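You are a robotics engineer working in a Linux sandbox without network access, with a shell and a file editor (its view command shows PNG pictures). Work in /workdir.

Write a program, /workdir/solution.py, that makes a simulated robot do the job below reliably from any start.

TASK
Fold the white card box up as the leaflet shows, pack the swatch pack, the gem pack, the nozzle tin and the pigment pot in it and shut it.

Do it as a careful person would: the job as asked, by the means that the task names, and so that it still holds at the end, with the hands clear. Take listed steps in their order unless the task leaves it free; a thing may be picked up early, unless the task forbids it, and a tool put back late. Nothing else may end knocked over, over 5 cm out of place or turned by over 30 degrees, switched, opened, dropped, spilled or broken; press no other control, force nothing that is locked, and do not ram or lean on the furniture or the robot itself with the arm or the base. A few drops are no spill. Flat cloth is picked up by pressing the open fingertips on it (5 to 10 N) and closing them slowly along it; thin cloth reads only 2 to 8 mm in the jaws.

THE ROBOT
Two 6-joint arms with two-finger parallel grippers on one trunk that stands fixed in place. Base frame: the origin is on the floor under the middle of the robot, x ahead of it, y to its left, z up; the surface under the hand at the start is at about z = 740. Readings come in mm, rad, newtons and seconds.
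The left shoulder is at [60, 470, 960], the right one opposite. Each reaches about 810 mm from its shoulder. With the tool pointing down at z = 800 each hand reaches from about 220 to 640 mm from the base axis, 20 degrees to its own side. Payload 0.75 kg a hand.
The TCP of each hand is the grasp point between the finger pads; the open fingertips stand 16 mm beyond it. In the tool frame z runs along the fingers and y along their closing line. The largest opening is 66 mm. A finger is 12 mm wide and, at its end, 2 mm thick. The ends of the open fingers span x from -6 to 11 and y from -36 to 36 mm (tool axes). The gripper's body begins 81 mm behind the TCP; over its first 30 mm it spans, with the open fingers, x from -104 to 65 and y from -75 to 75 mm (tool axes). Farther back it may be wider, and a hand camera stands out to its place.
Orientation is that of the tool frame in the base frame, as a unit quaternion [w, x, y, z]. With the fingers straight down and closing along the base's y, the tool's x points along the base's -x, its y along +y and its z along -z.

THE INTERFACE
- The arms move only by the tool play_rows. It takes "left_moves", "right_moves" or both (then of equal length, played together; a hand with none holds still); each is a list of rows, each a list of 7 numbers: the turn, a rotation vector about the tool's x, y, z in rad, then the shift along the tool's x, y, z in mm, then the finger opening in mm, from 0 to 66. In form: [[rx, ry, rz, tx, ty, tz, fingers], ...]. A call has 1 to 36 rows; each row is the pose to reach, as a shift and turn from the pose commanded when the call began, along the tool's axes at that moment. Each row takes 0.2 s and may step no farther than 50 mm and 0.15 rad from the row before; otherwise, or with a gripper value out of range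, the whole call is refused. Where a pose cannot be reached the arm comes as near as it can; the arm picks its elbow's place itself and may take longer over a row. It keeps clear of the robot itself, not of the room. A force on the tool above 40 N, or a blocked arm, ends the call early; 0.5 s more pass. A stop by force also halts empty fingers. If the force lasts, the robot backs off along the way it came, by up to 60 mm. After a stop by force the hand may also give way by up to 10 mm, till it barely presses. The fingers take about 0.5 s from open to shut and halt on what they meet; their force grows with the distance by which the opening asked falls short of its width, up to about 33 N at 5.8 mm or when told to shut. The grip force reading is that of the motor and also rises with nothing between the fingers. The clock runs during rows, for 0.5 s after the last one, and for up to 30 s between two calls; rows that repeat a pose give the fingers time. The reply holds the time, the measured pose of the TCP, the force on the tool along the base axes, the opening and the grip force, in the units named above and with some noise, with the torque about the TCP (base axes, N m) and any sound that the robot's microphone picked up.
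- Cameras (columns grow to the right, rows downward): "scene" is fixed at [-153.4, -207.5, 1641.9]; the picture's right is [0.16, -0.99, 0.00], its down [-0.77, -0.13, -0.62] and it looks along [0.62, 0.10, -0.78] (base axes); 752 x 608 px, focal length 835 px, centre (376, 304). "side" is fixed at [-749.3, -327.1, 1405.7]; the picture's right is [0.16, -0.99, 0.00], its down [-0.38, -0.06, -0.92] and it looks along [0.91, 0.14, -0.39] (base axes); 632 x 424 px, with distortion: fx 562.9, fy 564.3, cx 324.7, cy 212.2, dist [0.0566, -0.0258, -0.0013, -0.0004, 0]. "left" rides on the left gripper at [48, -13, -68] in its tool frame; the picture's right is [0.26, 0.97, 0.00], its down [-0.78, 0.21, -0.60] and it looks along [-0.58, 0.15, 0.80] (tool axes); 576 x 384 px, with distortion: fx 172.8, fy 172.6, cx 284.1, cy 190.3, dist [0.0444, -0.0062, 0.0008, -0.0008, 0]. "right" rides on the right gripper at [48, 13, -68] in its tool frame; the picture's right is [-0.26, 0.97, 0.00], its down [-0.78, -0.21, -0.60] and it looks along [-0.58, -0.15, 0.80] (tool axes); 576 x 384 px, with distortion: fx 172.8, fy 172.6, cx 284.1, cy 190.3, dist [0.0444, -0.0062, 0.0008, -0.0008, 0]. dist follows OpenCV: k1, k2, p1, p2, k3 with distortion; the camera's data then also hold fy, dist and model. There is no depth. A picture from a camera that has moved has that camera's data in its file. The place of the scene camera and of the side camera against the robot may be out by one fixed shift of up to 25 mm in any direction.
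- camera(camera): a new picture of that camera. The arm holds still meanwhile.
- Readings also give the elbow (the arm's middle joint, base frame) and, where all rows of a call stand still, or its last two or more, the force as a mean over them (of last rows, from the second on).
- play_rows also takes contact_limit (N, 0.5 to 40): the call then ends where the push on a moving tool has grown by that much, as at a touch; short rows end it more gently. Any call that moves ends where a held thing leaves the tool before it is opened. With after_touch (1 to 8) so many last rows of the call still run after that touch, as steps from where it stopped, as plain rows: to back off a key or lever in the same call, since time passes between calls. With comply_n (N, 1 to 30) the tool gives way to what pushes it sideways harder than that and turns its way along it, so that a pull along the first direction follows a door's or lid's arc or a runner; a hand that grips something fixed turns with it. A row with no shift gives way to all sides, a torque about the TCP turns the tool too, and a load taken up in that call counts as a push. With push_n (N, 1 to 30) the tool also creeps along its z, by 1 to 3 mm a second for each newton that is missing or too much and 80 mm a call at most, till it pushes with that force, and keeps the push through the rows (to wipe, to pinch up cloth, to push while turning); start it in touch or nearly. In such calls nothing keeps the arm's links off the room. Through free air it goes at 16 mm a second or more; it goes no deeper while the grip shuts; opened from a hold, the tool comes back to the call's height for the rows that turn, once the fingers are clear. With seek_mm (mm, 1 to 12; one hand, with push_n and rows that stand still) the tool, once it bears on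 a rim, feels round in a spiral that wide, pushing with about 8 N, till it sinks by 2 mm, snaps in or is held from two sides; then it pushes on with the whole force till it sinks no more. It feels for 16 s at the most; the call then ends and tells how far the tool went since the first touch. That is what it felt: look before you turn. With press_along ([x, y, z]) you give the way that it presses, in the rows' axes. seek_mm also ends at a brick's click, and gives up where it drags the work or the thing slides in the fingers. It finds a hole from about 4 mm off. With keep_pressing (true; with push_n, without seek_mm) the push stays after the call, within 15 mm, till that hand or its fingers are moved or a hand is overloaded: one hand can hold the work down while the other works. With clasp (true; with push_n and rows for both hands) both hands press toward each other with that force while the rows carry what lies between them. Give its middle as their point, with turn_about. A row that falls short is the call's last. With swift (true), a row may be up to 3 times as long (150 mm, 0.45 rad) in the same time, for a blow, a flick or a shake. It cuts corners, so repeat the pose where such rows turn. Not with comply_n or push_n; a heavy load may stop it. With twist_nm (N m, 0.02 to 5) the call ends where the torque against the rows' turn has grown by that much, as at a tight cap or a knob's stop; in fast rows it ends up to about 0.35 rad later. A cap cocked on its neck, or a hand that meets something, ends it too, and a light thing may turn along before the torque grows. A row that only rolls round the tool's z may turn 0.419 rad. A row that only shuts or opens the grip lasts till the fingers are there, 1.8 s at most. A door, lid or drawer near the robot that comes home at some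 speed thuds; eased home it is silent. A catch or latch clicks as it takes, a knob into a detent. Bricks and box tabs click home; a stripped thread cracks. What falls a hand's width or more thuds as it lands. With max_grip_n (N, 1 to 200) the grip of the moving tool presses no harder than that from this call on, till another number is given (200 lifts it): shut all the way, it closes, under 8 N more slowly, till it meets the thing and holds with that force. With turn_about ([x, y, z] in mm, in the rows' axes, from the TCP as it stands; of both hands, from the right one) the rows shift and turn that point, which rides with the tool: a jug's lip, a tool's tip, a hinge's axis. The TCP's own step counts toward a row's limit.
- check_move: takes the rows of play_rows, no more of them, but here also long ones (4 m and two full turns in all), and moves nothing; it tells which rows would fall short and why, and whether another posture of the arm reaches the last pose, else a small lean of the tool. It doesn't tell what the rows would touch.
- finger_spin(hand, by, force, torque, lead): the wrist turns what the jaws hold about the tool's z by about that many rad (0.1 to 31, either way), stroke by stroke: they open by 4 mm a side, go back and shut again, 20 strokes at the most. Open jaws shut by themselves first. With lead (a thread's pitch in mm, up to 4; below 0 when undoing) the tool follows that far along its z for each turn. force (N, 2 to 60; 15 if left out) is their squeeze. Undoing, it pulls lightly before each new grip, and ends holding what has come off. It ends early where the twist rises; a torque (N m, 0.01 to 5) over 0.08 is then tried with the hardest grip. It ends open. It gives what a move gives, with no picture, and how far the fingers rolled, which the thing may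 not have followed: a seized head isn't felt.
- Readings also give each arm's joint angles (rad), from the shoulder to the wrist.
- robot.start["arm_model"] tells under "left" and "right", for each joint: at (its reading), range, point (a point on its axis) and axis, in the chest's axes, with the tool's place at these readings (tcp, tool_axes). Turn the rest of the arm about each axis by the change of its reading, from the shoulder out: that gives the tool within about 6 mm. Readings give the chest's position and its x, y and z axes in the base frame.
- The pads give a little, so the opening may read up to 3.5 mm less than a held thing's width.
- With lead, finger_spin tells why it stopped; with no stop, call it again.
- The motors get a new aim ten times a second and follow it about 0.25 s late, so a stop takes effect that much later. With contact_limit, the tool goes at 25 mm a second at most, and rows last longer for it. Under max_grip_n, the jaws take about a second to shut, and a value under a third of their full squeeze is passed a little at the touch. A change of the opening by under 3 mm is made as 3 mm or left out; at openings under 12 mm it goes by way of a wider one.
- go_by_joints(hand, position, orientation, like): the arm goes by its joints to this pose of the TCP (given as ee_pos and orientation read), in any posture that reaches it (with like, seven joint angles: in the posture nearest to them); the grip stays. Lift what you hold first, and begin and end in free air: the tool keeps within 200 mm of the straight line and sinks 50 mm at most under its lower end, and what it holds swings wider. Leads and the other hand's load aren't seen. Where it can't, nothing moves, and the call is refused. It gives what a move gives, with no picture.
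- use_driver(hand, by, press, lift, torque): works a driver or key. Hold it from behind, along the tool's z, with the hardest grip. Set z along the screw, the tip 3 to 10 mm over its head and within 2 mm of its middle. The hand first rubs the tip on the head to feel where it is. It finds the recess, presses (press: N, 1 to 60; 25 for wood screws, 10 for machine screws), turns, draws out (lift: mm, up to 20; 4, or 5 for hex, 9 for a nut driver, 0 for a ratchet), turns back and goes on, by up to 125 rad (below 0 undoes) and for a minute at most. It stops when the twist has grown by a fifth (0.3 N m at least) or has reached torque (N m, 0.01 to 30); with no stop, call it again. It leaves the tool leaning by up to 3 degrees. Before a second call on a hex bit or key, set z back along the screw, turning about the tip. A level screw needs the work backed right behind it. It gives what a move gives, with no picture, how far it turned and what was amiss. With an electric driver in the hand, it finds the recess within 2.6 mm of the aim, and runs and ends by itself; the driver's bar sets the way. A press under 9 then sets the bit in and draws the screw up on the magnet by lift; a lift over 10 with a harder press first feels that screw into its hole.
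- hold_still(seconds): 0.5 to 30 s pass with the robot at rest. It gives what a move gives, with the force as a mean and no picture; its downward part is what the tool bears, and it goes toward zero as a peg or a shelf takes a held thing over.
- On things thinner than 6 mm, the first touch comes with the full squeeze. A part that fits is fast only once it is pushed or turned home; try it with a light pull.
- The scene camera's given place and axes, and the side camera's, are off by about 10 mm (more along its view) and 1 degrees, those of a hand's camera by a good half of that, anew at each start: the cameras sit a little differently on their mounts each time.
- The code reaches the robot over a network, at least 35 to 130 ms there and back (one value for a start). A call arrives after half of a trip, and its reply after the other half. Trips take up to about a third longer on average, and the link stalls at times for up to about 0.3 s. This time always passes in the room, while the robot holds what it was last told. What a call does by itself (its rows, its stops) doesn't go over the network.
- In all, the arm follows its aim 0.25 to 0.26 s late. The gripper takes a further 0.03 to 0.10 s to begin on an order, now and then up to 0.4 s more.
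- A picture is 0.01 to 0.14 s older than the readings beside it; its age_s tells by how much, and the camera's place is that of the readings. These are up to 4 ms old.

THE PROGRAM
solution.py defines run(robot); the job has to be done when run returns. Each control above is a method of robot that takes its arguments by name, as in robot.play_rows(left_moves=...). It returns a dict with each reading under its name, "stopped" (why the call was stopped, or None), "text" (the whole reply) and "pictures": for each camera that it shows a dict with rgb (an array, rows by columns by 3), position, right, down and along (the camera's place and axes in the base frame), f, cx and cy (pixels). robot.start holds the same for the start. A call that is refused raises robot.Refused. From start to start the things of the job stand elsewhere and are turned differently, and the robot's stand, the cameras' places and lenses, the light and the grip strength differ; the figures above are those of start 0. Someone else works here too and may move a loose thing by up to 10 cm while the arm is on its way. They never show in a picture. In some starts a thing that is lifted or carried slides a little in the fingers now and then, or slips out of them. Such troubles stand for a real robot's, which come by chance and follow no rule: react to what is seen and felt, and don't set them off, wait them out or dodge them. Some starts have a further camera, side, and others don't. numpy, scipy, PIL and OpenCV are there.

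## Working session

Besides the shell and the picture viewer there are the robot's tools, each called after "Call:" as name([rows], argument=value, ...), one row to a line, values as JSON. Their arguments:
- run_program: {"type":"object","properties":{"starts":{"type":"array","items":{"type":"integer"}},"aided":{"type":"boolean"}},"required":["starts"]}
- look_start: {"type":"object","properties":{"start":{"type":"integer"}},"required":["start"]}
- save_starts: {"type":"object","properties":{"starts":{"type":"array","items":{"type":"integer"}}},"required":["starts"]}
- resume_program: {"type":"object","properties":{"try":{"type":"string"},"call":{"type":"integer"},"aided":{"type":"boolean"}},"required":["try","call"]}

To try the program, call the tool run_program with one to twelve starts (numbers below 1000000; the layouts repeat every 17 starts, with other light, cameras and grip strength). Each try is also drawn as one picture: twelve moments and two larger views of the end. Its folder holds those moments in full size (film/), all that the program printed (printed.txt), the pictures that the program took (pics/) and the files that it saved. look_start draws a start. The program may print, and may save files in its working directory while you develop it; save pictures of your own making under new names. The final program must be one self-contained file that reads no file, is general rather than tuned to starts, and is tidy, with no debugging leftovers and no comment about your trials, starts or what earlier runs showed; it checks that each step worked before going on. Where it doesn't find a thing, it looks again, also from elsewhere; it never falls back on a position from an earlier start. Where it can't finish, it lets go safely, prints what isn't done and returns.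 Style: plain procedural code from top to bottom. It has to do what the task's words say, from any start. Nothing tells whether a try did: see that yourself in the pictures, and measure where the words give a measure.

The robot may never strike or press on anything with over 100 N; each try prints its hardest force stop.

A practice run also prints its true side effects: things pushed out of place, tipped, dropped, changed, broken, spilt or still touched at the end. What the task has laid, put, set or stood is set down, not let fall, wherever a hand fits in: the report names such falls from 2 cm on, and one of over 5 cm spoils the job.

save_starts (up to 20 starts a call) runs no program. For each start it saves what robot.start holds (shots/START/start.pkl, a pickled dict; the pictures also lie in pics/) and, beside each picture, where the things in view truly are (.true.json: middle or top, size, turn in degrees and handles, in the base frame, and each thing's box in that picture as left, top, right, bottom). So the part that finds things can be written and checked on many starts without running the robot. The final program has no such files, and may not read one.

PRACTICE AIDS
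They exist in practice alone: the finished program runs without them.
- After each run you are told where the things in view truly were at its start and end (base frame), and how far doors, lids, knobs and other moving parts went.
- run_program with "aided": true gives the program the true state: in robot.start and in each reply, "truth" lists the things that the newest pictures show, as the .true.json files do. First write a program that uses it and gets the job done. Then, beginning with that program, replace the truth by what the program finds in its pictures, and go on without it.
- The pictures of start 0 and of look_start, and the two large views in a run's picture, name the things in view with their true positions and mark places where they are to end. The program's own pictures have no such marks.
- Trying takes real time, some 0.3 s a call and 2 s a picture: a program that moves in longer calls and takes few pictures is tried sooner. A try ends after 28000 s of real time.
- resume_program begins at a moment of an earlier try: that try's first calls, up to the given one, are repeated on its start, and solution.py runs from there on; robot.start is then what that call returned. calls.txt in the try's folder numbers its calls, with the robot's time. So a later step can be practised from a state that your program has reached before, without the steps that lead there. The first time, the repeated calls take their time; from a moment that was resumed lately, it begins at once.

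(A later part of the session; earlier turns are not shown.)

```bash
cd /workdir && cat src/box.py src/plan.py
```

```text
# ---------------------------------------------------------------- the box

def make_panels():
    """Each panel: its parent, its crease's frame in the flat blank (x outward, z up) and its outline about that crease."""
    def whole(half):
        return half + [(u, -v) for u, v in half[::-1]]
    flat = [('base', None, 0, 0, 0, whole([(-76.6, 86.5), (76.6, 86.5)])),
            ('front wall', 'base', 76.6, 0, 0, whole([(76.6, 86.5), (129.5, 86.5)])),
            ('wall top', 'front wall', 129.5, 0, 0, whole([(129.5, 84), (136.3, 84)])),
            ('inner wall', 'wall top', 136.3, 0, 0, whole([(136.3, 83.8), (186.9, 81.1), (187.1, 63.3), (190.1, 61.3), (190.1, 31.2), (187.1, 29.6)])),
            ('back wall', 'base', -76.6, 0, 180, whole([(-76.6, 86.5), (-129.8, 86.5)])),
            ('lid', 'back wall', -129.8, 0, 180, whole([(-129.8, 82.5), (-272.5, 82.5)])),
            ('lid flap', 'lid', -272.5, 0, 180, whole([(-272.5, 77.6), (-317.8, 65.9)]))]
    ear = [(73.2, 89.5), (132.5, 89.5), (132.5, 128.1), (112.6, 138.1), (73.2, 138.1)]
    wing = [(-135.5, 82), (-137.5, 91.8), (-145.2, 102.9), (-161.1, 115.1), (-184.9, 127.6), (-248.4, 127.7), (-266.4, 82)]
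    for side, s in (('right', 1), ('left', -1)):
        flat += [(side + ' side', 'base', 0, 86.5 * s, 90 * s, [(u, v * s) for u, v in [(-73.2, 86.5), (73.2, 86.5), (73.2, 140), (-73.2, 140)]]),
                 (side + ' front ear', side + ' side', 73.2, 113.5 * s, 0, [(u, v * s) for u, v in ear]),
                 (side + ' back ear', side + ' side', -73.2, 113.5 * s, 180, [(-u, v * s) for u, v in ear]),
                 (side + ' lid wing', 'lid', -216, 82 * s, 90 * s, [(u, v * s) for u, v in wing])]
    panels = {}
    for name, parent, u, v, heading, outline in flat:
        F = pose(rz(np.radians(heading)), [u, v, CARD / 2])
        rim = apply(inv(F), [(a, b, CARD / 2) for a, b in outline])
        if (rim[:, 0] * np.roll(rim[:, 1], -1) - rim[:, 1] * np.roll(rim[:, 0], -1)).sum() < 0:
            rim = rim[::-1]
        dots = [a + (b - a) * f for a, b in zip(rim, np.roll(rim, -1, 0)) for f in np.arange(0, 1, 1 / np.ceil(np.linalg.norm(b - a) / 11))]
        dots += [(r, w, 0) for r in np.arange(rim[:, 0].min() + 18, rim[:, 0].max() - 8, 18) for w in np.arange(-81, 82, 18)
                 if cv2.pointPolygonTest(rim[:, :2].astype(np.float32), (float(r), float(w)), True) > 5]
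        panels[name] = SimpleNamespace(parent=parent, flat=F, rim=rim, dots=np.array(dots), length=rim[:, 0].max())
    return panels


PANELS = make_panels()


def frames(B, angles):
    """The frame of every panel for a pose of the base and the creases' angles in degrees."""
    out = {'base': B @ PANELS['base'].flat}
    for name, p in list(PANELS.items())[1:]:
        out[name] = out[p.parent] @ inv(PANELS[p.parent].flat) @ p.flat @ pitch(angles[name])
    return out


def pitch(degrees):
    """The turn that lifts a panel about its crease."""
    return pose(ry(-np.radians(degrees)), [0, 0, 0])


def crease_frame(name):
    return frames(S.B, {**S.ang, name: 0})[name]


def raised_dots(changes=None, without=()):
    """Points on the parts of the box that stand off the table."""
    F = frames(S.B, {**S.ang, **(changes or {})})
    dots = np.concatenate([apply(F[n], p.dots) for n, p in PANELS.items() if n not in without])
    return dots[dots[:, 2] > S.B[2, 3] + 7]

# ---------------------------------------------------------------- choosing postures that fit

BODY = np.array([[[-24, -76, -96], [26, 76, -71]], [[-138, -25, -133], [15, 25, -93]], [[20, -29, -88], [64, 29, -54]], [[-28, -28, -232], [28, 28, -96]]], float)
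PARK = np.array([0.1, 0.0, 1.6, 0.0, 1.4, 0.1])
PLATFORM_X, PLATFORM_Z = 186.0, 862.0


def block_dots(lo, hi, step=30):
    axes = [np.linspace(a, b, int(np.ceil((b - a) / step)) + 1) for a, b in zip(lo, hi)]
    P = np.stack(np.meshgrid(*axes), -1).reshape(-1, 3)
    return P[((P == lo) | (P == hi)).sum(1) >= 2]


BODY_DOTS = np.concatenate([block_dots(lo, hi) for lo, hi in BODY])
FINGER_DOTS = np.array([[x0 + (x1 - x0) * f, 2 + 26 * f, 16 - 70 * f] for x0, x1 in ((-1.4, -26), (8.5, 26)) for f in (0.25, 0.5, 0.75, 1)])


def carry(T, P):
    """Points P of the frames T (..., 4, 4) in the base frame."""
    return P @ np.swapaxes(T[..., :3, :3], -1, -2) + T[..., None, :3, 3]


def hand_dots(T, width):
    fingers = FINGER_DOTS + np.multiply.outer(np.broadcast_to(width, T.shape[:-2]), [[0, 0.5, 0]])
    return np.concatenate([carry(T, BODY_DOTS), carry(T, fingers), carry(T, fingers * [1, -1, 1])], -2)


def gaps(T, width, dots):
    """For each tool pose, how near the points come to the hand's body and to its fingers."""
    if dots.shape[-2] == 0:
        return np.full((2,) + T.shape[:-2], 99.0)
    x, y, z = np.moveaxis((dots - T[..., None, :3, 3]).astype(np.float32) @ T[..., :3, :3].astype(np.float32), -1, 0)
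    y = np.abs(y)
    body = np.min([np.maximum(np.maximum(np.abs(x - (a[0] + b[0]) / 2) - (b[0] - a[0]) / 2, y - b[1]),
                              np.abs(z - (a[2] + b[2]) / 2) - (b[2] - a[2]) / 2).min(-1) for a, b in BODY.tolist()], 0)
    y, up = y - np.asarray(width, np.float32)[..., None] / 2, np.minimum(16 - z, 68)
    finger = np.max([z - 16, -72 - z, 0.08 * up - y, 0.93 * (y - 2 - 0.39 * up), 0.95 * (x - 8.5 - 0.26 * up), 0.95 * (-1.4 - 0.36 * up - x)], 0)
    return np.array([body, finger.min(-1)])


def reach(h, T):
    """Joint angles for many tool poses, and for each how many mm it has to spare."""
    s = SIDE[h]
    w = T[..., :3, 3] - HAND * T[..., :3, 2] - shoulder(h)
    far = np.linalg.norm(w, axis=-1)
    e = np.arccos(np.clip((far ** 2 - UPPER ** 2 - FORE ** 2) / (2 * UPPER * FORE), -1, 1))
    a = np.arccos(w[..., 2] / far) - np.arctan2(FORE * np.sin(e), UPPER + FORE * np.cos(e))
    yaw = np.arctan2(w[..., 1], w[..., 0])
    F = Rot.from_euler('ZY', np.stack([yaw, a + e], -1).reshape(-1, 2)).as_matrix().reshape(w.shape + (3,))
    M = np.swapaxes(F, -1, -2) @ T[..., :3, :3]
    q = np.stack([s * yaw, a - BEND, e + BEND, s * np.arctan2(M[..., 1, 2], M[..., 0, 2]), np.arccos(np.clip(M[..., 2, 2], -1, 1)),
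                  s * np.arctan2(M[..., 2, 1], -M[..., 2, 0])], -1) - S.arm[h].off
    room = np.min([597 - far, 200 * (Q_HI[1] - 0.01 - q[..., 1]), 150 * (q[..., 4] - 0.2),
                   150 * np.minimum(Q_HI - q, q - Q_LO)[..., 2:].min(-1)], 0)
    return q, room


def room_dots():
    """Points on the things that no hand may touch."""
    return np.concatenate([np.zeros((0, 3))] + list(S.around.values()))


def leeway(h, T, width, dots, touched=None):
    """The least margins (reach, table, platform, things) of paths T (count, steps, 4, 4); the fingers may meet `touched`."""
    q, room = reach(h, T)
    margins = np.full((len(T), 4), -99.0)
    margins[:, 0] = room.min(1) - 500 * (np.abs(np.diff(q, axis=1, prepend=q[:, :1])).max((1, 2)) > 2)
    ok = margins[:, 0] > 0
    T, width = T[ok], np.broadcast_to(width, T.shape[:2])[ok]
    P = hand_dots(T, width)
    margins[ok, 1] = P[..., :len(BODY_DOTS), 2].min((1, 2), initial=999) - S.B[2, 3] - 7
    margins[ok, 2] = np.maximum(P[..., 0] - PLATFORM_X, P[..., 2] - PLATFORM_Z).min((1, 2), initial=99)
    near = np.full(len(T), 99.0)
    for k in range(T.shape[1] if len(T) else 0):
        body, finger = gaps(T[:, k], width[:, k], dots[k] if isinstance(dots, list) else dots)
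        near = np.min([near, body - 4, 2 * finger], 0)
        if touched is not None:
            near = np.minimum(near, gaps(T[:, k], width[:, k], touched[k])[0] - 2)
    margins[ok, 3] = near
    return margins


def strain(margins):
    """A cost that grows as margins run out."""
    return np.where(margins > 0, np.exp(-np.maximum(margins, 0) / 10), 50 - margins).sum(-1)


def stance(tilt, lean, flip):
    """Fingers down and closing along x, then tilted along y and leaned toward +x (degrees)."""
    return ry(np.radians(lean)) @ rx(np.radians(tilt)) @ np.array([[0, flip, 0], [flip, 0, 0], [0, 0, -1.0]])


def on_tip(R, point, across=0.0, down=-UP):
    """The tool pose with the lower corner of a fingertip (`across` along the tool's y) at a point."""
    corner = TIP + [5 * np.clip(8 * (down @ R[:, 0]), -1, 1), across, 0]
    return pose(R, np.asarray(point, float) - R @ corner)


def option(h, poses, widths, cost=0.0, **more):
    return SimpleNamespace(hand=h, T=np.array(poses), width=np.broadcast_to(widths, len(poses)).astype(float), cost=cost, **more)


def ranked(options, dots, touched=None):
    """The options that fit, the roomiest first."""
    for h in SIDE:
        own = [o for o in options if o.hand == h]
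        if own:
            margins = leeway(h, np.array([o.T for o in own]), np.array([o.width for o in own]), dots, touched)
            for o, m in zip(own, margins):
                o.margins, o.score = m, o.cost + strain(m)
    return sorted([o for o in options if o.score < 50], key=lambda o: o.score)


def best(options, dots, touched, what):
    found = ranked(options, dots, touched)
    if not found:
        raise Trouble('no posture fits to ' + what)
    return found[0]


def holds(panel, spots, near):
    """Ways to press the fingertips on a panel that lies on the table."""
    F, out = frames(S.B, S.ang)[panel], []
    for h in SIDE:
        home = F[:3, :3].T @ (shoulder(h) - F[:3, 3])
        for way in np.arctan2(home[1], home[0]) + np.radians([-75, -50, -25, 0, 25, 50, 75]):
            for tilt in (8, 18, 28, 38):
                for flip in (1, -1):
                    R = rz(way + np.pi / 2) @ stance(tilt, 0, flip)
                    for r, w in spots:
                        T = F @ on_tip(R, [r, w, CARD / 2])
                        for width in (60, 26):
                            cost = np.linalg.norm((T[:3, 3] - near)[:2]) / 250 + 0.25 * (width < 60) + tilt / 150
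                            out.append(option(h, [shift([0, 0, 70]) @ T, T], width, cost))
    return out


def best_pair(workers, holders, what):
    """The best way to work with one hand while the other holds."""
    pick, least = None, 50
    for w in workers[:40]:
        others = [o for o in holders if o.hand != w.hand and o.score + w.score < least][:250]
        if others:
            dots = hand_dots(w.T, w.width).reshape(-1, 3)
            gap = gaps(np.array([o.T[-1] for o in others]), np.array([o.width[-1] for o in others]), dots).min(0) - 10
            total = w.score + np.array([o.score for o in others]) + 1.5 * strain(gap[:, None])
            if total.min() < least:
                pick, least = (w, others[total.argmin()], gap[total.argmin()]), total.min()
    if pick is None:
        raise Trouble('no two postures fit to ' + what)
    print('  pair', what, pick[0].hand, pick[0].tag, pick[0].margins, 'hold', apply(inv(S.B) @ pick[1].T[-1], TIP), inv(S.B)[:3, :3] @ pick[1].T[-1][:3, 2], pick[1].width[0], pick[1].margins, 'gap %.0f' % pick[2])
    return pick[:2]


def travel(h, T, width=None):
    """Swing a hand through free air to a pose or to joint angles, by the lowest way that clears everything."""
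    a, other = S.arm[h], OTHER[h]
    goal = reach(h, T)[0] if T.ndim == 2 else T
    width = a.grip if width is None else width
    dots = np.concatenate([raised_dots(), room_dots(), hand_dots(aimed(other), S.arm[other].grip)])

    def over(q, rise):
        T = fk(h, q + a.off)
        inward = unit((shoulder(h) - T[:3, 3]) * [1, 1, 0])
        return next((q for q, room in (reach(h, shift(rise * UP + d * inward) @ T) for d in (0, 20, 40, 70, 100)) if room > 0), PARK)
    ways = [[goal]] + [[over(a.aim, z), over(goal, z), goal] for z in (50, 110)] + [[over(a.aim, 110), PARK, over(goal, 110), goal]]
    scores = []
    for way in ways:
        stops = [a.aim] + way
        path = np.array([fk(h, p + (q - p) * f + a.off) for p, q in zip(stops, stops[1:]) for f in np.linspace(0, 1, 3 + int(8 * np.abs(q - p).max()))])
        P = hand_dots(path, width)
        gap = np.min([gaps(path, np.full(len(path), width), dots).min(0), P[..., 2].min(1) - S.B[2, 3] - 25,
                      np.maximum(P[..., 0] - PLATFORM_X, P[..., 2] - PLATFORM_Z).min(1) + 10], 0)
        scores.append(min(gap.min() - min(gap[0], gap[-1], 22) + 4, 0))
        if scores[-1] == 0:
            break
    swing({h: ways[int(np.argmax(scores))]}, {h: width})
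```

```bash
cd /workdir && cat src/task.py src/dev.py src/expc.py src/exp7.py
```

```text
# ---------------------------------------------------------------- folding

TILTS = (-40, -30, -20, -10, 0, 10, 20, 30, 40)


def arrive(o, hover=8.0):
    """Come down from the first pose of an option to just over its second, and correct the sag there."""
    travel(o.hand, o.T[0], o.width[0])
    move(o.hand, shift([0, 0, hover]) @ o.T[1], 12)
    settle(o.hand)


def press(o, force):
    arrive(o)
    move(o.hand, shift([0, 0, -1]) @ o.T[1], 2.5)
    lean(o.hand, [0, 0, -force])


def lift_off(h, rise=70.0):
    if S.arm[h].push.any():
        lean(h, [0, 0, 0])
    move(h, [shift([0, 0, 6]) @ aimed(h)], 3)
    move(h, [shift([0, 0, rise - 6]) @ aimed(h)], 16)


def park(h):
    if np.abs(S.arm[h].aim - PARK).max() > 0.01:
        travel(h, PARK)


def crease(name, angle, spots):
    """Start a fold of a flat panel: one finger pins the card by the crease, the other nips the edge, and the hand rolls."""
    F, length, options = crease_frame(name), PANELS[name].length, []
    wide, steps = min(length + 13, 66), np.linspace(0, angle, 4)
    for tilt in TILTS:
        for flip in (1, -1):
            for w in spots:
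                start = on_tip(stance(tilt, 3, flip), [length + 5 - wide, w, CARD / 2], -flip * wide / 2)
                poses = [F @ shift([0, 0, 70]) @ start] + [F @ pitch(a) @ start for a in steps]
                options += [option(h, poses, wide, abs(tilt) / 100 + abs(w) / 300, tag=(tilt, flip, w)) for h in SIDE]
    o = best(options, np.concatenate([raised_dots(), room_dots()]), None, 'crease the ' + name)
    h = o.hand
    print('  crease', name, h, o.tag, o.margins)
    park(OTHER[h])
    press(o, 18)
    set_grip(h, 0, 11)
    move(h, [shift([0, 0, -1]) @ T for T in o.T[2:]], 3)
    print('   width', S.reading[h + '_grip_width'])
    lean(h, [0, 0, -6])
    set_grip(h, 66)
    lift_off(h)
    S.ang[name] = 0.45 * angle


def work_held(name, options, angles, panel, spots, what):
    """Choose how one hand folds a panel through the angles while the other holds, and put the holding hand down."""
    dots = [np.concatenate([raised_dots(a, without=name), room_dots()]) for a in angles]
    swept = [raised_dots(a) for a in angles]
    workers = ranked(options, dots, swept)
    near = frames(S.B, S.ang)[name[0]][:3, 3]
    holders = ranked(holds(panel, spots, near), np.unique(np.concatenate(swept + [room_dots()]).round(), axis=0))
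    worker, holder = best_pair(workers, holders, what)
    park(worker.hand)
    press(holder, 15)
    arrive(worker, 3)
    return worker


BASE_SPOTS = [(r, w) for r in (-35, -10, 15, 35) for w in (-44, -22, 0, 22, 44)]


def fold_up(name, top, panel, spots, places):
    """Push a creased panel over to the angle `top` with the pad of the outer finger and hold it there to set the fold."""
    F, length, now = crease_frame(name), PANELS[name].length, S.ang[name]
    steps = np.linspace(now, top, int((top - now) / 16) + 2)

    def tip(a):
        c, s = np.cos(np.radians(a)), np.sin(np.radians(a))
        return np.array([length * c - 4, 0, max(length * s - 12, 2)]) if a < 72 else (length - 12) * np.array([c, 0, s])
    start = tip(now) + [12, 0, 0]
    path = [start + [0, 0, 70], start] + [tip(a) for a in steps]
    widths = np.interp(np.r_[now, now, steps], [20, 40, 70], [66, 60, 30])
    options = [option(h, [F @ on_tip(stance(tilt, slant, flip), p + [0, w, 0], flip * wide / 2) for p, wide in zip(path, widths)], widths,
                      abs(tilt) / 150 + abs(w) / 300, tag=(tilt, slant, flip, w))
               for h in SIDE for tilt in TILTS for slant in (3, 15) for flip in (1, -1) for w in places]
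    o = work_held([name], options, [{name: a} for a in np.r_[now, now, steps]], panel, spots, 'fold the ' + name)
    move(o.hand, o.T[1:], 4, o.width[1:])
    S.robot.hold_still(seconds=6)
    peek('top', (o.hand,))
    back = [k for k in range(len(steps) + 1, 1, -1) if steps[k - 2] > 0.58 * top - 25]
    move(o.hand, o.T[back], 8, o.width[back])
    S.ang[name] = 0.58 * top
    lift_off(o.hand)
    return o.hand


def fold_ear(name):
    """Swing an ear in with one finger, then pinch it against the side wall to set the fold."""
    wall, now = PANELS[name].parent, S.ang[name]
    F = crease_frame(name)
    out, inward = F[:3, 0], unit(F[:3, 2] * [1, 1, 0])
    G = pose(np.array([-inward, np.cross(UP, -inward), UP]).T, F[:3, 3] + 3 * UP)
    sense = np.sign(out @ G[:3, 1])
    steps = np.array([0, 0, 0, 30, 60, 90, 115, 135, 150])
    clear = np.array([18, 18, 12, 12, 11, 7, 4, 2, 1])
    a = np.radians(steps)
    ahead, inside = 38 * np.cos(a) + clear * np.sin(a), 38 * np.sin(a) - clear * np.cos(a)
    widths = np.maximum(inside + 12, 0)
    widths[:3] = 0
    rise = np.r_[70, np.zeros(len(steps) - 1)]
    options = [option(h, [G @ on_tip(stance(tilt, slant, flip), [-n, sense * r, z], -flip * wide / 2) for r, n, z, wide in zip(ahead, inside, rise, widths)],
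                      widths, abs(tilt) / 150 + abs(slant) / 60, tag=(tilt, slant, flip))
               for h in SIDE for tilt in TILTS for slant in (-10, 0, 10) for flip in (1, -1)]
    o = work_held([name, wall], options, [{name: a} for a in steps], 'base', BASE_SPOTS, 'fold the ' + name)
    h = o.hand
    move(h, o.T[1:], 4, o.width[1:])
    peek('swung', (h,))
    shut = shift(-inward * (o.width[-1] / 2 - 12 - 4)) @ o.T[-1]
    move(h, [shut], 3, [14])
    S.robot.hold_still(seconds=2)
    peek('pinched', (h,))
    move(h, [o.T[-1]], 5, [o.width[-1]])
    move(h, o.T[[-2, -3, -4]], 6, o.width[[-2, -3, -4]])
    S.ang[name] = 92
    lift_off(h)
    return h


def drag(goal, panel='base'):
    """Slide the box to a pose (x, y, heading) with the fingertips pressed on it."""
    now = np.array([S.B[0, 3], S.B[1, 3], np.arctan2(S.B[1, 0], S.B[0, 0])])
    steps = [box_pose(np.r_[now + (goal - now) * f, S.B[2, 3]]) @ inv(S.B) for f in np.linspace(0, 1, 5)]
    options = [o for o in holds(panel, [(0, 0), (30, 0), (-30, 0), (0, 40), (0, -40)], S.B[:3, 3]) if o.width[0] > 50]
    for o in options:
        o.T, o.width = np.array([o.T[0]] + [D @ o.T[1] for D in steps]), np.full(6, 66.0)
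    own = raised_dots()
    o = best(options, [np.concatenate([apply(D, own), room_dots()]) for D in steps[:1] + steps], None, 'slide the box')
    park(OTHER[o.hand])
    press(o, 5)
    tell(o.hand)
    move(o.hand, [shift([0, 0, -1]) @ T for T in o.T[2:]], 6)
    tell(o.hand)
    S.B = steps[-1] @ S.B
    lift_off(o.hand)

import pickle, os, time
np.set_printoptions(precision=1, suppress=True, linewidth=200)
LOG=[]
class Spy:
    def __init__(s,robot,n=0): s.r=robot; s.start=robot.start; s.Refused=robot.Refused; s.n=n; s.truth={}; s.see(robot.start)
    def see(s,r):
        for t in r.get('truth') or []: s.truth[t['name'].replace('white card box ','')]=t
    def __getattr__(s,k):
        def f(**kw):
            s.n+=1
            r=getattr(s.r,k)(**kw)
            if k=='camera':
                s.see(r)
            LOG.append(dict(n=s.n,call=k,kw=kw if k=='camera' else None,r={a:b for a,b in r.items() if a not in('pictures','text')},arm={h:dict(vars(a)) for h,a in S.arm.items()},B=getattr(S,'B',None),ang=dict(getattr(S,'ang',{}))))
            return r
        return f
def mark(name):
    pickle.dump((S.robot.n,{k:v for k,v in vars(S).items() if k!='robot'}),open('state_%s.pkl'%name,'wb'))
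    print('== mark',name,'call',S.robot.n,'t',S.reading['clock'])
def restore(robot,path):
    n,d=pickle.load(open(path,'rb')); vars(S).update(d); S.robot=Spy(robot,n)
SHORT={'right side':'S+','left side':'S-','right front ear':'F+','left front ear':'F-','right back ear':'B+','left back ear':'B-','front wall':'fw','wall top':'top','inner wall':'in','back wall':'bw','lid':'lid','right lid wing':'W+','left lid wing':'W-','lid flap':'flap'}
def peek(tag='',cams=('scene',)):
    S.robot.truth={}
    for c in cams: S.robot.camera(camera=c)
    t=S.robot.truth; b=t.get('white card box')
    print('[%d] %s:'%(S.robot.n,tag),b and (b['centre'],b['yaw'],b['tilt']),' '.join('%s=%d'%(s,t[k]['now']) for k,s in SHORT.items() if k in t))
def tell(h,tag=''):
    Bi=inv(S.B); a=apply(Bi@where(h),TIP); print('   ',tag,h[0],'tip',a,'miss',a-apply(Bi@aimed(h),TIP),'F',Bi[:3,:3]@S.reading[h+'_wrist_force'],'w',S.reading[h+'_grip_width'])
def true_box():
    b=S.robot.truth['white card box']; return np.array([*b['centre'][:2],np.radians(b['yaw']-90),740.])
def harness(robot,body,state=None):
    if state: restore(robot,state)
    else: begin(Spy(robot))
    try: body()
    except Exception:
        import traceback; print(traceback.format_exc()[-900:])
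    pickle.dump(LOG,open('log.pkl','wb'))
def ang(cam,*names):
    S.robot.truth={}; S.robot.camera(camera=cam); t=S.robot.truth; b=t.get('white card box')
    return ' '.join('%s=%.1f'%(s,t[k]['now']) for k,s in SHORT.items() if k in t and s in names)+(' box %d %d %d %d'%(*b['centre'],b['yaw']) if b else '')
def about(p,axis,a):
    R=turn(unit(axis)*np.radians(a)); return pose(R,np.array(p,float)-R@np.array(p,float))
def rebox(true0=(451,-26,-268)):
    peek('rebox',('scene',)); S.B=box_pose(S.places[0]+(true_box()-[true0[0],true0[1],np.radians(true0[2]),740]))
def observe(tag=''):
    S.robot.truth={}
    for c in ('scene','left','right'): S.robot.camera(camera=c)
    t=S.robot.truth
    for k in PANELS:
        if k in t: S.ang[k]=t[k]['now']
    b=true_box(); S.B=box_pose(S.place0+b-S.true0)
    print('[%d] %s t=%.0f:'%(S.robot.n,tag,S.reading['clock']),b[:3]*[1,1,57.3],' '.join('%s=%d'%(s,t[k]['now']) for k,s in SHORT.items() if k in t))
def truth_start():
    S.ang={k:0.0 for k in PANELS}; S.true0=np.array([451,-26,np.radians(-268),740.]); S.place0=S.places[0].copy()
    S.around={k:np.array([[x,y,z] for x in (-25,0,25) for y in (-25,0,25) for z in (0,10)])+c for k,c in dict(a=[340,253,750],b=[545,210,750],c=[527,305,750],d=[620,288,750]).items()}
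def calib():
    S.places=[true_box()]; S.B=box_pose(S.places[0]); S.views=[]; S.mounts={}
    for h in SIDE:
        S.mounts[h]=fit_mount(h,[prepare(dict(S.robot.start['pictures'][h]),h)]); S.arm[h].mount=MOUNT[h]@dpose(S.mounts[h][0])
    park=np.array([0.1,0.0,1.6,0,1.4,0.1])
    for h in SIDE: anchor(h,park)
    for h in SIDE:
        s=SIDE[h]; pics=[]
        for k,(u,v,z,fwd,lat,roll) in enumerate([(60,60,170,.2,0,0),(60,40,110,.7,.5,1.2),(20,60,110,.1,.5,-1.2),(20,20,110,.7,-.5,-1.0),(40,60,110,0,-.5,1.4),(0,0,130,.5,0,0)]):
            p=apply(S.B,[-s*u,v,z]); d=unit((p-shoulder(h))*[1,1,0])
            q=joints_for(h,hand_pose(p,-UP+d*fwd+s*np.cross(UP,d)*lat,rz(s*roll)@-d))
            swing({h:q},{h:[66,66,30,66,30,66][k]}); e=(S.arm[h].q-S.arm[h].aim)*1000
            pic=take(h); pics.append(pic); C,H,n=see_flat(pic,S.B)
            if n>60: S.views.append(SimpleNamespace(hand=h,q=pic['q'][h],C=C,H=H,place=0))
        S.mounts[h]=fit_mount(h,pics)
        swing({h:park})
    print(calibrate()); print(S.places[0]*[1,1,57.3,1],true_box()*[1,1,57.3,1])
    mark('cal')
def bp(p,along,xh,local=TIP): return S.B@hand_pose(p,along,np.array(xh,float),np.array(local,float))
def body():
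    truth_start()
    drag(np.array([402,10,np.radians(85)])); observe()
    mark('placed')
    crease('inner wall',40,(-15,0,15)); observe()
    for side in ('right side','left side'):
        crease(side,44,(-45,-20,0,20,45)); observe()
        h=fold_up(side,137,'base',BASE_SPOTS,(-50,-25,0,25,50)); lift_off(OTHER[h]); observe()
    mark('sides')
    for ear in ('right front ear','left front ear','right back ear','left back ear'):
        h=fold_ear(ear); lift_off(OTHER[h]); observe()
    mark('ears')
def run(robot): harness(robot,body,'/workdir/runs/011_start8/state_cal.pkl')
```

```bash
cd /workdir && cat src/vis.py && cat viz/fake.py viz/feas.py viz/show.py viz/mont.py && ls runs | tail -8
```

```text
# ---------------------------------------------------------------- pictures

MOUNT = {'left': dpose([-0.5445, -0.4184, 1.2635, 47.6, -12.7, -67.75]), 'right': dpose([-0.4484, -0.5823, 1.7581, 47.6, 12.7, -67.75])}
MOUNT_SD = np.array([0.008, 0.008, 0.008, 4.0, 4.0, 8.0])
FINGER_EDGES = np.array([[15.94, 15.58, -19.42], [8.54, 0.27, 16.44], [-1.37, -0.1, 15.52], [-18.88, 4.57, -34.95]])
OUTLINE = [[(186.2, 0), (186.2, 29.5), (189.2, 31), (189.2, 61), (186.3, 63), (185.9, 80.7), (131, 83.6)],
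           [(131.9, 89), (131.9, 127.5), (112, 137.4), (73.2, 137.3), (73.2, 139.3), (-73.2, 139.3), (-73.2, 137.3), (-112, 137.5),
            (-131.9, 127.5), (-131.9, 89)],
           [(-134.9, 83), (-136.8, 91.3), (-144.5, 102.4), (-160.3, 114.5), (-184, 127), (-247.2, 127.1), (-264.6, 83.2), (-271, 82.5),
            (-272, 77.2), (-316.2, 65.6), (-316.2, 0)]]
OUTLINE = [1.005 * np.array(part) for part in OUTLINE]
CARD = 3.0


def project(pic, C, X):
    c = (np.asarray(X, float) - C[:3, 3]) @ C[:3, :3]
    z = np.maximum(c[..., 2], 1e-3)
    x, y = c[..., 0] / z, c[..., 1] / z
    if pic.get('dist') is not None:
        k1, k2, p1, p2, k3 = pic['dist']
        r2 = np.minimum(x * x + y * y, 6)
        g = 1 + r2 * (k1 + r2 * (k2 + r2 * k3))
        x, y = x * g + 2 * p1 * x * y + p2 * (r2 + 2 * x * x), y * g + p1 * (r2 + 2 * y * y) + 2 * p2 * x * y
    return np.stack([pic['f'] * x + pic['cx'], pic.get('fy', pic['f']) * y + pic['cy']], -1)


def given_pose(pic):
    u, _, v = np.linalg.svd(np.array([pic['right'], pic['down'], pic['along']]).T)
    return pose(u @ v, pic['position'])


def take(cam):
    """A picture with its blue, warmth and brightness planes and the arms' state."""
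    pic = dict(S.robot.camera(camera=cam)['pictures'][cam])
    return prepare(pic, cam)


def prepare(pic, cam):
    a = cv2.GaussianBlur(pic['rgb'].astype(np.float32), (0, 0), 0.6)
    pic.update(cam=cam, blue=a[..., 2], warm=(a[..., 0] - a[..., 2]) / (a.sum(2) + 15), light=a.max(2),
               q={h: S.arm[h].q for h in SIDE}, width={h: S.reading[h + '_grip_width'] for h in SIDE})
    return pic


def camera_pose(pic):
    h = pic['cam']
    return fk(h, pic['q'][h] + S.arm[h].off) @ S.arm[h].mount


def profiles(plane, x, n, reach):
    s = np.arange(-reach - 4, reach + 4.01, 0.5)
    X = x[:, None] + s[None, :, None] * n[:, None]
    return map_coordinates(plane, [X[..., 1] - 0.5, X[..., 0] - 0.5], order=1, cval=np.nan)


def best_step(step, allowed, reach):
    """For each profile, the offset of the strongest allowed step (to a fraction of a pixel) and its size."""
    step = np.nan_to_num(step)
    s = np.arange(-reach, reach + 0.01, 0.5)
    score = np.where(allowed, step, 0) * np.exp(-0.5 * (s / reach) ** 2)
    k, i = np.clip(score.argmax(1), 1, len(s) - 2), np.arange(len(step))
    a, b, c = step[i, k - 1], step[i, k], step[i, k + 1]
    return s[k] + 0.5 * np.clip(0.5 * (a - c) / (a - 2 * b + c - 1e-6), -1, 1), score[i, k]


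def solve(miss, x, x0, sd, scale, rounds=3):
    """Robust least squares of the misses with a prior; gives x, its information and the misses."""
    W = np.diag(np.asarray(sd, float) ** -2.0) if np.ndim(sd) == 1 else sd
    for _ in range(rounds):
        r = miss(x)
        J = np.stack([(miss(x + d) - r) / 1e-4 for d in 1e-4 * np.eye(len(x))], 1)
        w = 1 / (1 + (r / scale) ** 2) / (2 * scale) ** 2
        H = J.T @ (J * w[:, None]) + W
        x = x - np.linalg.solve(H, J.T @ (w * r) + W @ (x - x0))
    return x, H, miss(x)


def finger_points(width):
    P, T = [], []
    parts = [np.linspace(0, 0.95, 14), np.linspace(0.3, 0.7, 3), np.linspace(0.05, 1, 16)][:1 if width < 25 else 3]
    for s in (1, -1):
        for a, b, fractions in zip(FINGER_EDGES, FINGER_EDGES[1:], parts):
            P += [(a + (b - a) * f + [0, width / 2, 0]) * [1, s, 1] for f in fractions]
            T += [unit(b - a) * [s, 1, s]] * len(fractions)
    return np.array(P), np.array(T)


def fit_mount(h, pics):
    """Where a hand's camera truly sits, from the outline of the hand's own fingers."""
    x = np.zeros(6)
    for reach in (35, 25, 15, 8, 4, 2):
        found = []
        for pic in pics:
            P, T = finger_points(pic['width'][h])
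            at = project(pic, MOUNT[h] @ dpose(x), P)
            n = unit(project(pic, MOUNT[h] @ dpose(x), P + 0.3 * T) - at)[:, ::-1] * [-1, 1]
            v = profiles(pic['light'], at, n, reach)
            off, size = best_step(v[:, 10:-6] - v[:, 6:-10], (v[:, :-16] < 85) & (v[:, 16:] > 1.8 * v[:, :-16] + 15), reach)
            ok = size > 8
            found.append((pic, P[ok], (at + off[:, None] * n)[ok], n[ok]))
        x, H, r = solve(lambda y: np.concatenate([((project(p, MOUNT[h] @ dpose(y), P) - e) * n).sum(1) for p, P, e, n in found]),
                        x, np.zeros(6), MOUNT_SD, max(reach / 5, 0.4))
    if (np.abs(r) < 0.6).sum() < 20 * len(pics):
        raise Trouble('the %s camera does not show its fingers' % h)
    return x, H


def outline_points(step=4.0):
    P, T = [], []
    for part in OUTLINE:
        for a, b in zip(part, part[1:]):
            length = np.linalg.norm(b - a)
            for s in np.arange(2.5, length - 2, step) if length > 8 else []:
                p, t = a + (b - a) * s / length, (b - a) / length
                P += [[p[0], p[1], CARD], [p[0], -p[1], CARD]]
                T += [[t[0], t[1], 0], [-t[0], t[1], 0]]
    return np.array(P), np.array(T)


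def card_edges(pic, at, n, reach):
    """Steps from white card to bare wood along the normals n."""
    b, c, v = [profiles(pic[k], at, n, reach) for k in ('blue', 'warm', 'light')]
    step = b[:, 6:-10] - b[:, 10:-6]
    allowed = (c[:, :-16] < c[:, 16:] - 0.05) & (c[:, :-16] < 0.13) & (v[:, 16:] > 0.45 * v[:, :-16]) & (v[:, :-16] > 60)
    off, size = best_step(step, allowed & (step > 0.12 * (b[:, 6:-10] + 20)), reach)
    return at + off[:, None] * n, size > 0


def fit_flat(pic, C0, reaches=(30, 20, 12, 8, 5, 3, 2)):
    """The camera's pose in the frame of the flat blank, its information and the count of edge points that agree."""
    P, T = outline_points()
    x = np.zeros(6)
    for reach in reaches:
        C = C0 @ dpose(x)
        at = project(pic, C, P)
        n = unit(project(pic, C, P + 0.5 * T) - at)[:, ::-1] * [-1, 1]
        e, ok = card_edges(pic, at, n, reach)
        ok &= (P - C[:3, 3]) @ C[:3, 2] > 15
        x, H, r = solve(lambda y: ((project(pic, C0 @ dpose(y), P[ok]) - e[ok]) * n[ok]).sum(1),
                        x, np.zeros(6), [0.08] * 3 + [25] * 3, max(reach / 6, 0.4))
    return C0 @ dpose(x), H, int((np.abs(r) < 0.8).sum())


def see_flat(pic, B):
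    """fit_flat from several first guesses."""
    C0 = inv(B) @ camera_pose(pic)
    best = None
    for w in ([0, 0], [0.07, 0], [-0.07, 0], [0, 0.07], [0, -0.07]):
        fit = fit_flat(pic, C0 @ dpose(w + [0, 0, 0, 0]))
        if best is not None and fit[2] > 70 and np.linalg.norm(fit[0][:3, 3] - best[0][:3, 3]) < 1.5:
            return best
        if best is None or fit[2] > best[2]:
            best = fit
    return best


def box_pose(x):
    return pose(rz(x[2]), [x[0], x[1], x[3]])


def calibrate():
    """Joint offsets, camera mounts and the blank's poses that explain all views of the flat blank."""
    count = len(S.places)
    x0 = np.concatenate([np.r_[np.zeros(6), S.mounts[h][0]] for h in SIDE] + [[740.0]] + [p[:3] for p in S.places])
    x = np.concatenate([np.r_[S.arm[h].off, dlog(inv(MOUNT[h]) @ S.arm[h].mount)] for h in SIDE] + [[S.places[0][3]]] + [p[:3] for p in S.places])
    W = np.diag(np.concatenate([[0.015, 0.006, 0.006, 0.05, 0.05, 0.06] + [1.0] * 6] * 2 + [[1.0]] + [[200.0, 200.0, 1.0]] * count) ** -2.0)
    for k, h in enumerate(SIDE):
        W[12 * k + 6:12 * k + 12, 12 * k + 6:12 * k + 12] = np.linalg.inv(np.linalg.inv(S.mounts[h][1]) + np.diag([0.002] * 3 + [0.3] * 3) ** 2)
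    whiten = [np.linalg.inv(np.linalg.cholesky(0.3 * np.linalg.inv(v.H) + np.diag([0.002] * 3 + [0.5] * 3) ** 2)) for v in S.views]

    def miss(y):
        out = []
        for v, L in zip(S.views, whiten):
            k, j = 12 * list(SIDE).index(v.hand), 25 + 3 * v.place
            C = inv(box_pose(np.r_[y[j:j + 3], y[24]])) @ fk(v.hand, v.q + y[k:k + 6]) @ MOUNT[v.hand] @ dpose(y[k + 6:k + 12])
            out.append(L @ dlog(inv(v.C) @ C))
        return np.concatenate(out) / 4
    for scale in (4.0, 1.0, 0.5):
        x, _, r = solve(miss, x, x0, W * (0.125 / scale) ** 2, scale, 2)
    for k, h in enumerate(SIDE):
        S.arm[h].off, S.arm[h].mount = x[12 * k:12 * k + 6], MOUNT[h] @ dpose(x[12 * k + 6:12 * k + 12])
    S.places = [np.r_[x[25 + 3 * j:28 + 3 * j], x[24]] for j in range(count)]
    S.B = box_pose(S.places[-1])
    return np.sqrt((4 * r.reshape(-1, 6)) ** 2).mean(1)

# offline dry run of solution.py with an ideal robot (no physics): checks planning only
import sys,pickle,numpy as np,time
src=open('/workdir/solution.py').read(); exec(src)
class Fake:
    Refused=Exception
    def __init__(s): s.start={}; s.t=0
    def rep(s,**k):
        r={'stopped':None,'clock':s.t}
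        for h,a in S.arm.items():
            r[h+'_joint angles']=np.insert(a.aim,2,0); r[h+'_ee_pos']=fk(h,a.aim)[:3,3]; r[h+'_grip_width']=a.grip; r[h+'_wrist_force']=np.zeros(3); r[h+'_finger_force']=0
        return r
    def play_rows(s,**k): s.t+=.6+.2*max(len(v) for n,v in k.items() if 'moves' in n); return s.rep()
    def __getattr__(s,k): return s.rep
def observe(tag=''): print('t',S.reading['clock'])
def peek(*a): pass
def mark(n): pass
import os; os.chdir('/tmp'); run(Fake())
import sys,pickle,numpy as np,time,io,contextlib
exec(open('/workdir/solution.py').read())
n,d=pickle.load(open('/workdir/runs/011_start8/state_cal.pkl','rb')); vars(S).update(d)
for a in S.arm.values(): a.off=np.zeros(6)
S.around={}
class Done(Exception): pass
_bp=best_pair
def best_pair(w,h,what):
    p=_bp(w,h,what); raise Done(p[0].hand[0]+'%3d'%min(p[0].margins.min(),p[1].margins.min()))
_b=best
def best(*a):
    o=_b(*a); raise Done(o.hand[0]+'%3d'%o.margins.min())
def t(f,*a,**ang):
    S.ang={k:0.0 for k in PANELS}
    for k in PANELS:
        for p,v in ang.items():
            if p in k.replace(' ','_'): S.ang[k]=v
    try:
        with contextlib.redirect_stdout(io.StringIO()): f(*a)
    except Done as e: return str(e)
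    except Trouble: return '  --'
SP=(-45,-20,0,20,45)
for x,y,hd in eval(sys.argv[1]):
    S.B=box_pose([x,y,np.radians(hd),740])
    r=[t(crease,'inner wall',40,(-15,0,15)),t(crease,'right side',42,SP),t(crease,'left side',42,SP,right_side=80),'|',
       t(fold_up,'right side',137,'base',BASE_SPOTS,SP,right_side=19),t(fold_up,'left side',137,'base',BASE_SPOTS,SP,right_side=80,left_side=19),'|',
       t(fold_ear,'right front ear',side=80),t(fold_ear,'left front ear',side=80,right_front=90),t(fold_ear,'right back ear',side=80,front_ear=90),t(fold_ear,'left back ear',side=80,front_ear=90,right_back=90)]
    print(x,y,hd,' '.join(r),flush=True)
import sys,glob,cv2; sys.path.insert(0,'/workdir/viz')
from mont import mont
run=sorted(glob.glob('/workdir/runs/*'+sys.argv[1]+'*'))[-1] if sys.argv[1]!='last' else sorted(glob.glob('/workdir/runs/*'))[-1]
cols=int(sys.argv[2]); w=int(sys.argv[3]); ims=[]
for a in sys.argv[4:]:
    a,_,crop=a.partition('@'); fs=sorted(glob.glob(run+'/pics/*'+a.split(':')[0]+'*.png'))
    if ':' in a: fs=eval('fs[%s]'%a.split(':',1)[1]); fs=[fs] if isinstance(fs,str) else fs
    for f in fs:
        im=cv2.imread(f)
        if crop: x0,y0,x1,y1=map(int,crop.split(',')); im=im[y0:y1,x0:x1]
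        im=(255*(im/255.)**0.8).astype('uint8'); s=w/im.shape[1]; im=cv2.resize(im,None,fx=s,fy=s,interpolation=cv2.INTER_CUBIC if s>1 else cv2.INTER_AREA)
        cv2.putText(im,f.split('/')[-1][:-4],(4,16),0,.55,(0,0,255),2); ims.append(im)
cv2.imwrite('/workdir/viz/a.png',mont(ims,cols,w,min(i.shape[0] for i in ims)))
import pickle, numpy as np, cv2, sys
def mont(ims, cols, w, h):
    rows=(len(ims)+cols-1)//cols
    M=np.zeros((rows*h,cols*w,3),np.uint8)
    for i,im in enumerate(ims):
        s=min(w/im.shape[1],h/im.shape[0])
        r=cv2.resize(im,None,fx=s,fy=s,interpolation=cv2.INTER_AREA if s<1 else cv2.INTER_CUBIC)[:h,:w]
        M[(i//cols)*h:(i//cols)*h+r.shape[0],(i%cols)*w:(i%cols)*w+r.shape[1]]=r
    return M
if __name__=='__main__':
    for k,rg in enumerate([range(1,7),range(7,13),range(13,17)]):
        ims=[]
        for s in rg:
            d=pickle.load(open(f'shots/{s}/start.pkl','rb'))
            im=d['pictures']['scene']['rgb'][...,::-1].copy()
            cv2.putText(im,str(s),(10,30),0,1,(0,0,255),2)
            ims.append(im)
        cv2.imwrite(f'viz/scene{k}.png',mont(ims,3,660,534))
015_start8
016_start8
017_start8
018_start8
019_start8
020_start8
021_start8
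022_start8
```

View /workdir/viz/leaf8.png

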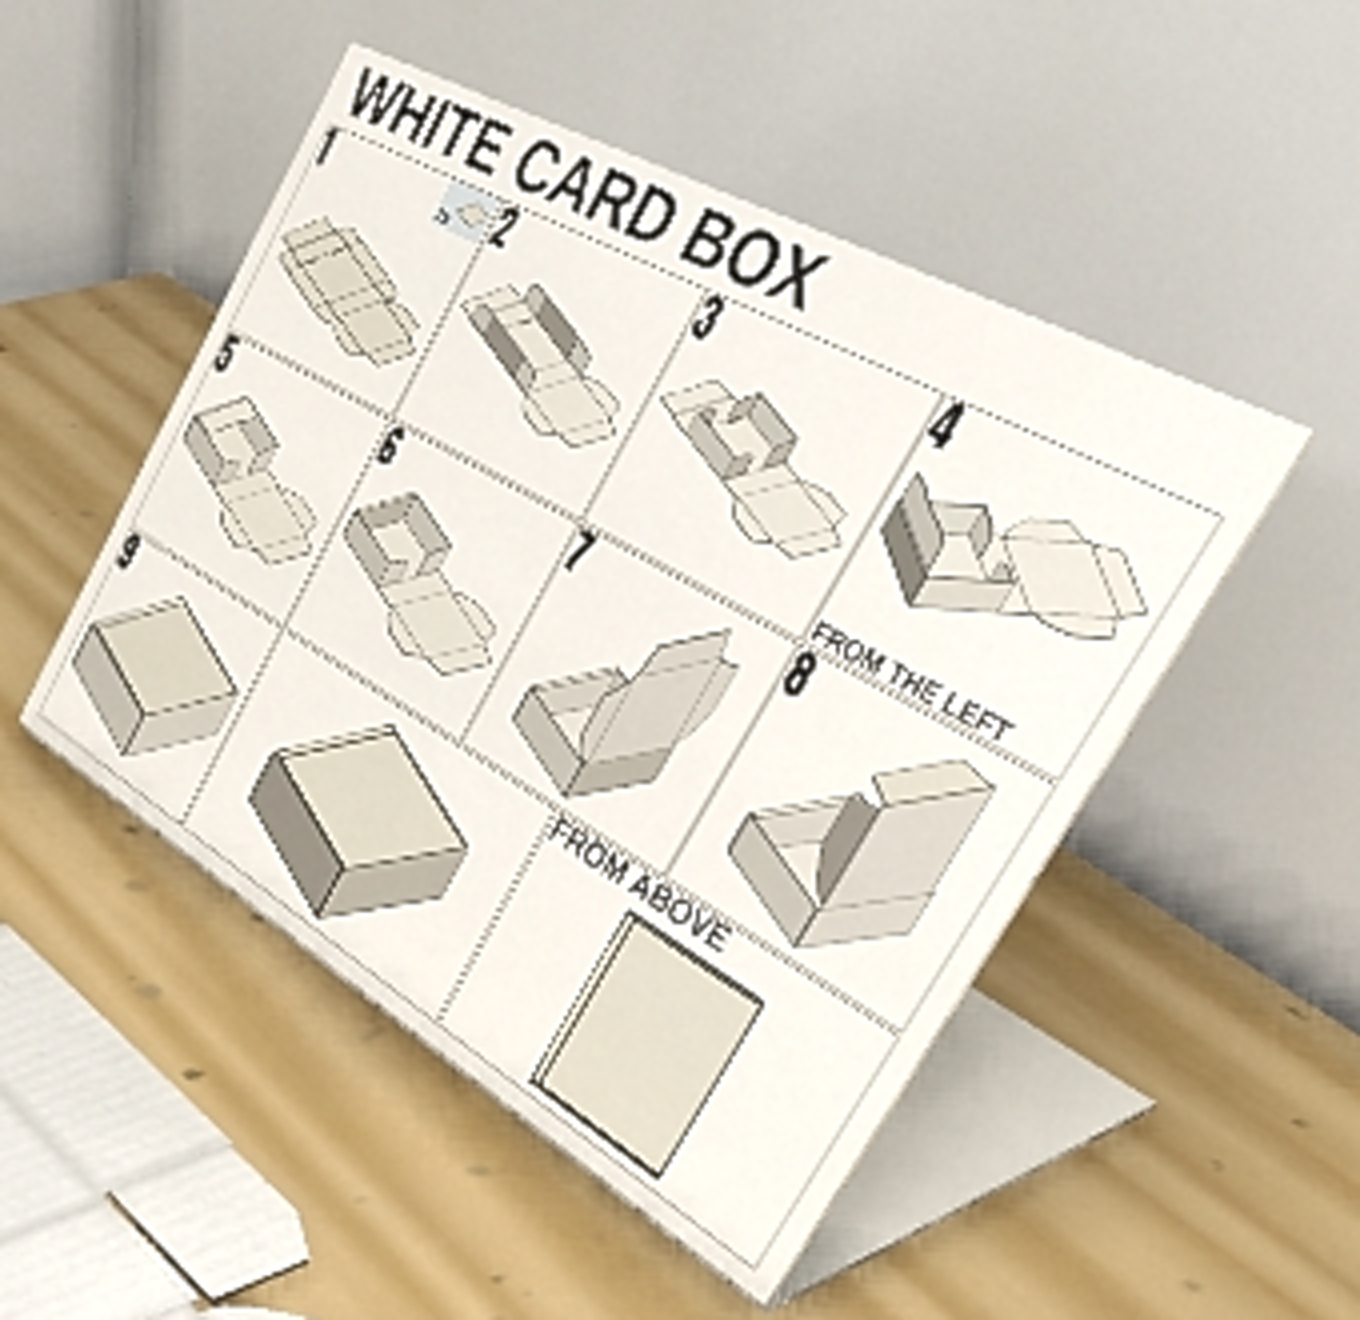

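```bash
cd /workdir && cat runs/022_start8/printed.txt | head -40; cat runs/022_start8/calls.txt | sed -n 28,70p | cut -c1-150
```

```text
     r tip [-1.1 -5.6  3.8] miss [-3.  -1.   1.1] F [-7.   7.3 12.9] w 66.0
     r tip [36.3 30.9  3.7] miss [-5.2 -8.7  1. ] F [-7.5  1.5  8.2] w 65.8
[43]  t=77: [ 420.    8. -268.] S+=0 S-=0 F+=0 F-=0 B+=0 B-=0 fw=0 top=0 in=0 bw=0
== mark placed call 43 t 76.9
  crease inner wall left (0, -1, 0) [31.4 34.6 83.3 45.8]
   width 49.8
[62]  t=111: [ 420.    3. -268.] S+=0 S-=0 F+=0 F-=0 B+=0 B-=0 fw=0 top=0 in=14 bw=0
  crease right side right (-10, -1, 45) [33.2 23.9 37.9 99. ]
   width 50.0
[77]  t=141: [ 424.    4. -268.] S+=19 S-=0 F+=0 B+=0 B-=0 fw=0 top=0 bw=0 lid=0 W+=0
  pair fold the right side right (0, 3, 1, 50) [72.  70.2 41.5 29.1] hold [ 30.4 -42.8   4.5] [-0.3  0.1 -1. ] 60.0 [36.7 57.5 99.  32.1] gap 13
[95] top: ([427.0, 3.0, 741.0], -177.0, 0) S+=134 S-=0 F+=0 F-=0 B+=0 B-=0 fw=0 top=0 in=14 bw=0
[104]  t=187: [ 428.    2. -267.] S+=78 S-=0 F+=0 F-=0 B+=0 B-=0 fw=0 top=0 in=14 bw=0
Traceback (most recent call last):
  File "solution.py", line 892, in harness
    try: body()
         ~~~~^^
  File "solution.py", line 939, in body
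    crease(side,44,(-45,-20,0,20,45)); observe()
    ~~~~~~^^^^^^^^^^^^^^^^^^^^^^^^^^^
  File "solution.py", line 753, in crease
    o = best(options, np.concatenate([raised_dots(), room_dots()]), None, 'crease the ' + name)
  File "solution.py", line 651, in best
    raise Trouble('no posture fits to ' + what)
<run_path>.Trouble: no posture fits to crease the left side

28 57.1 s play_rows
29 63.5 s play_rows
30 65.3 s play_rows
31 66.0 s play_rows
32 66.8 s play_rows
33 67.5 s play_rows
34 68.3 s play_rows
35 69.7 s play_rows
36 70.4 s play_rows
37 73.4 s play_rows
38 74.2 s play_rows
39 75.3 s play_rows
40 76.9 s play_rows
41 76.9 s camera
42 77.0 s camera
43 77.0 s camera
44 83.2 s play_rows
45 88.8 s play_rows
46 90.6 s play_rows
47 91.3 s play_rows
48 92.1 s play_rows
49 92.8 s play_rows
50 93.6 s play_rows
51 95.0 s play_rows
52 95.7 s play_rows
53 101.3 s play_rows
54 105.4 s play_rows
55 106.7 s play_rows
56 107.8 s play_rows
57 108.6 s play_rows
58 109.8 s play_rows
59 111.3 s play_rows
60 111.4 s camera
61 111.4 s camera
62 111.5 s camera
63 117.3 s play_rows
64 121.5 s play_rows
65 123.3 s play_rows
66 124.7 s play_rows
67 125.4 s play_rows
68 131.0 s play_rows
69 135.6 s play_rows
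70 136.3 s play_rows
```

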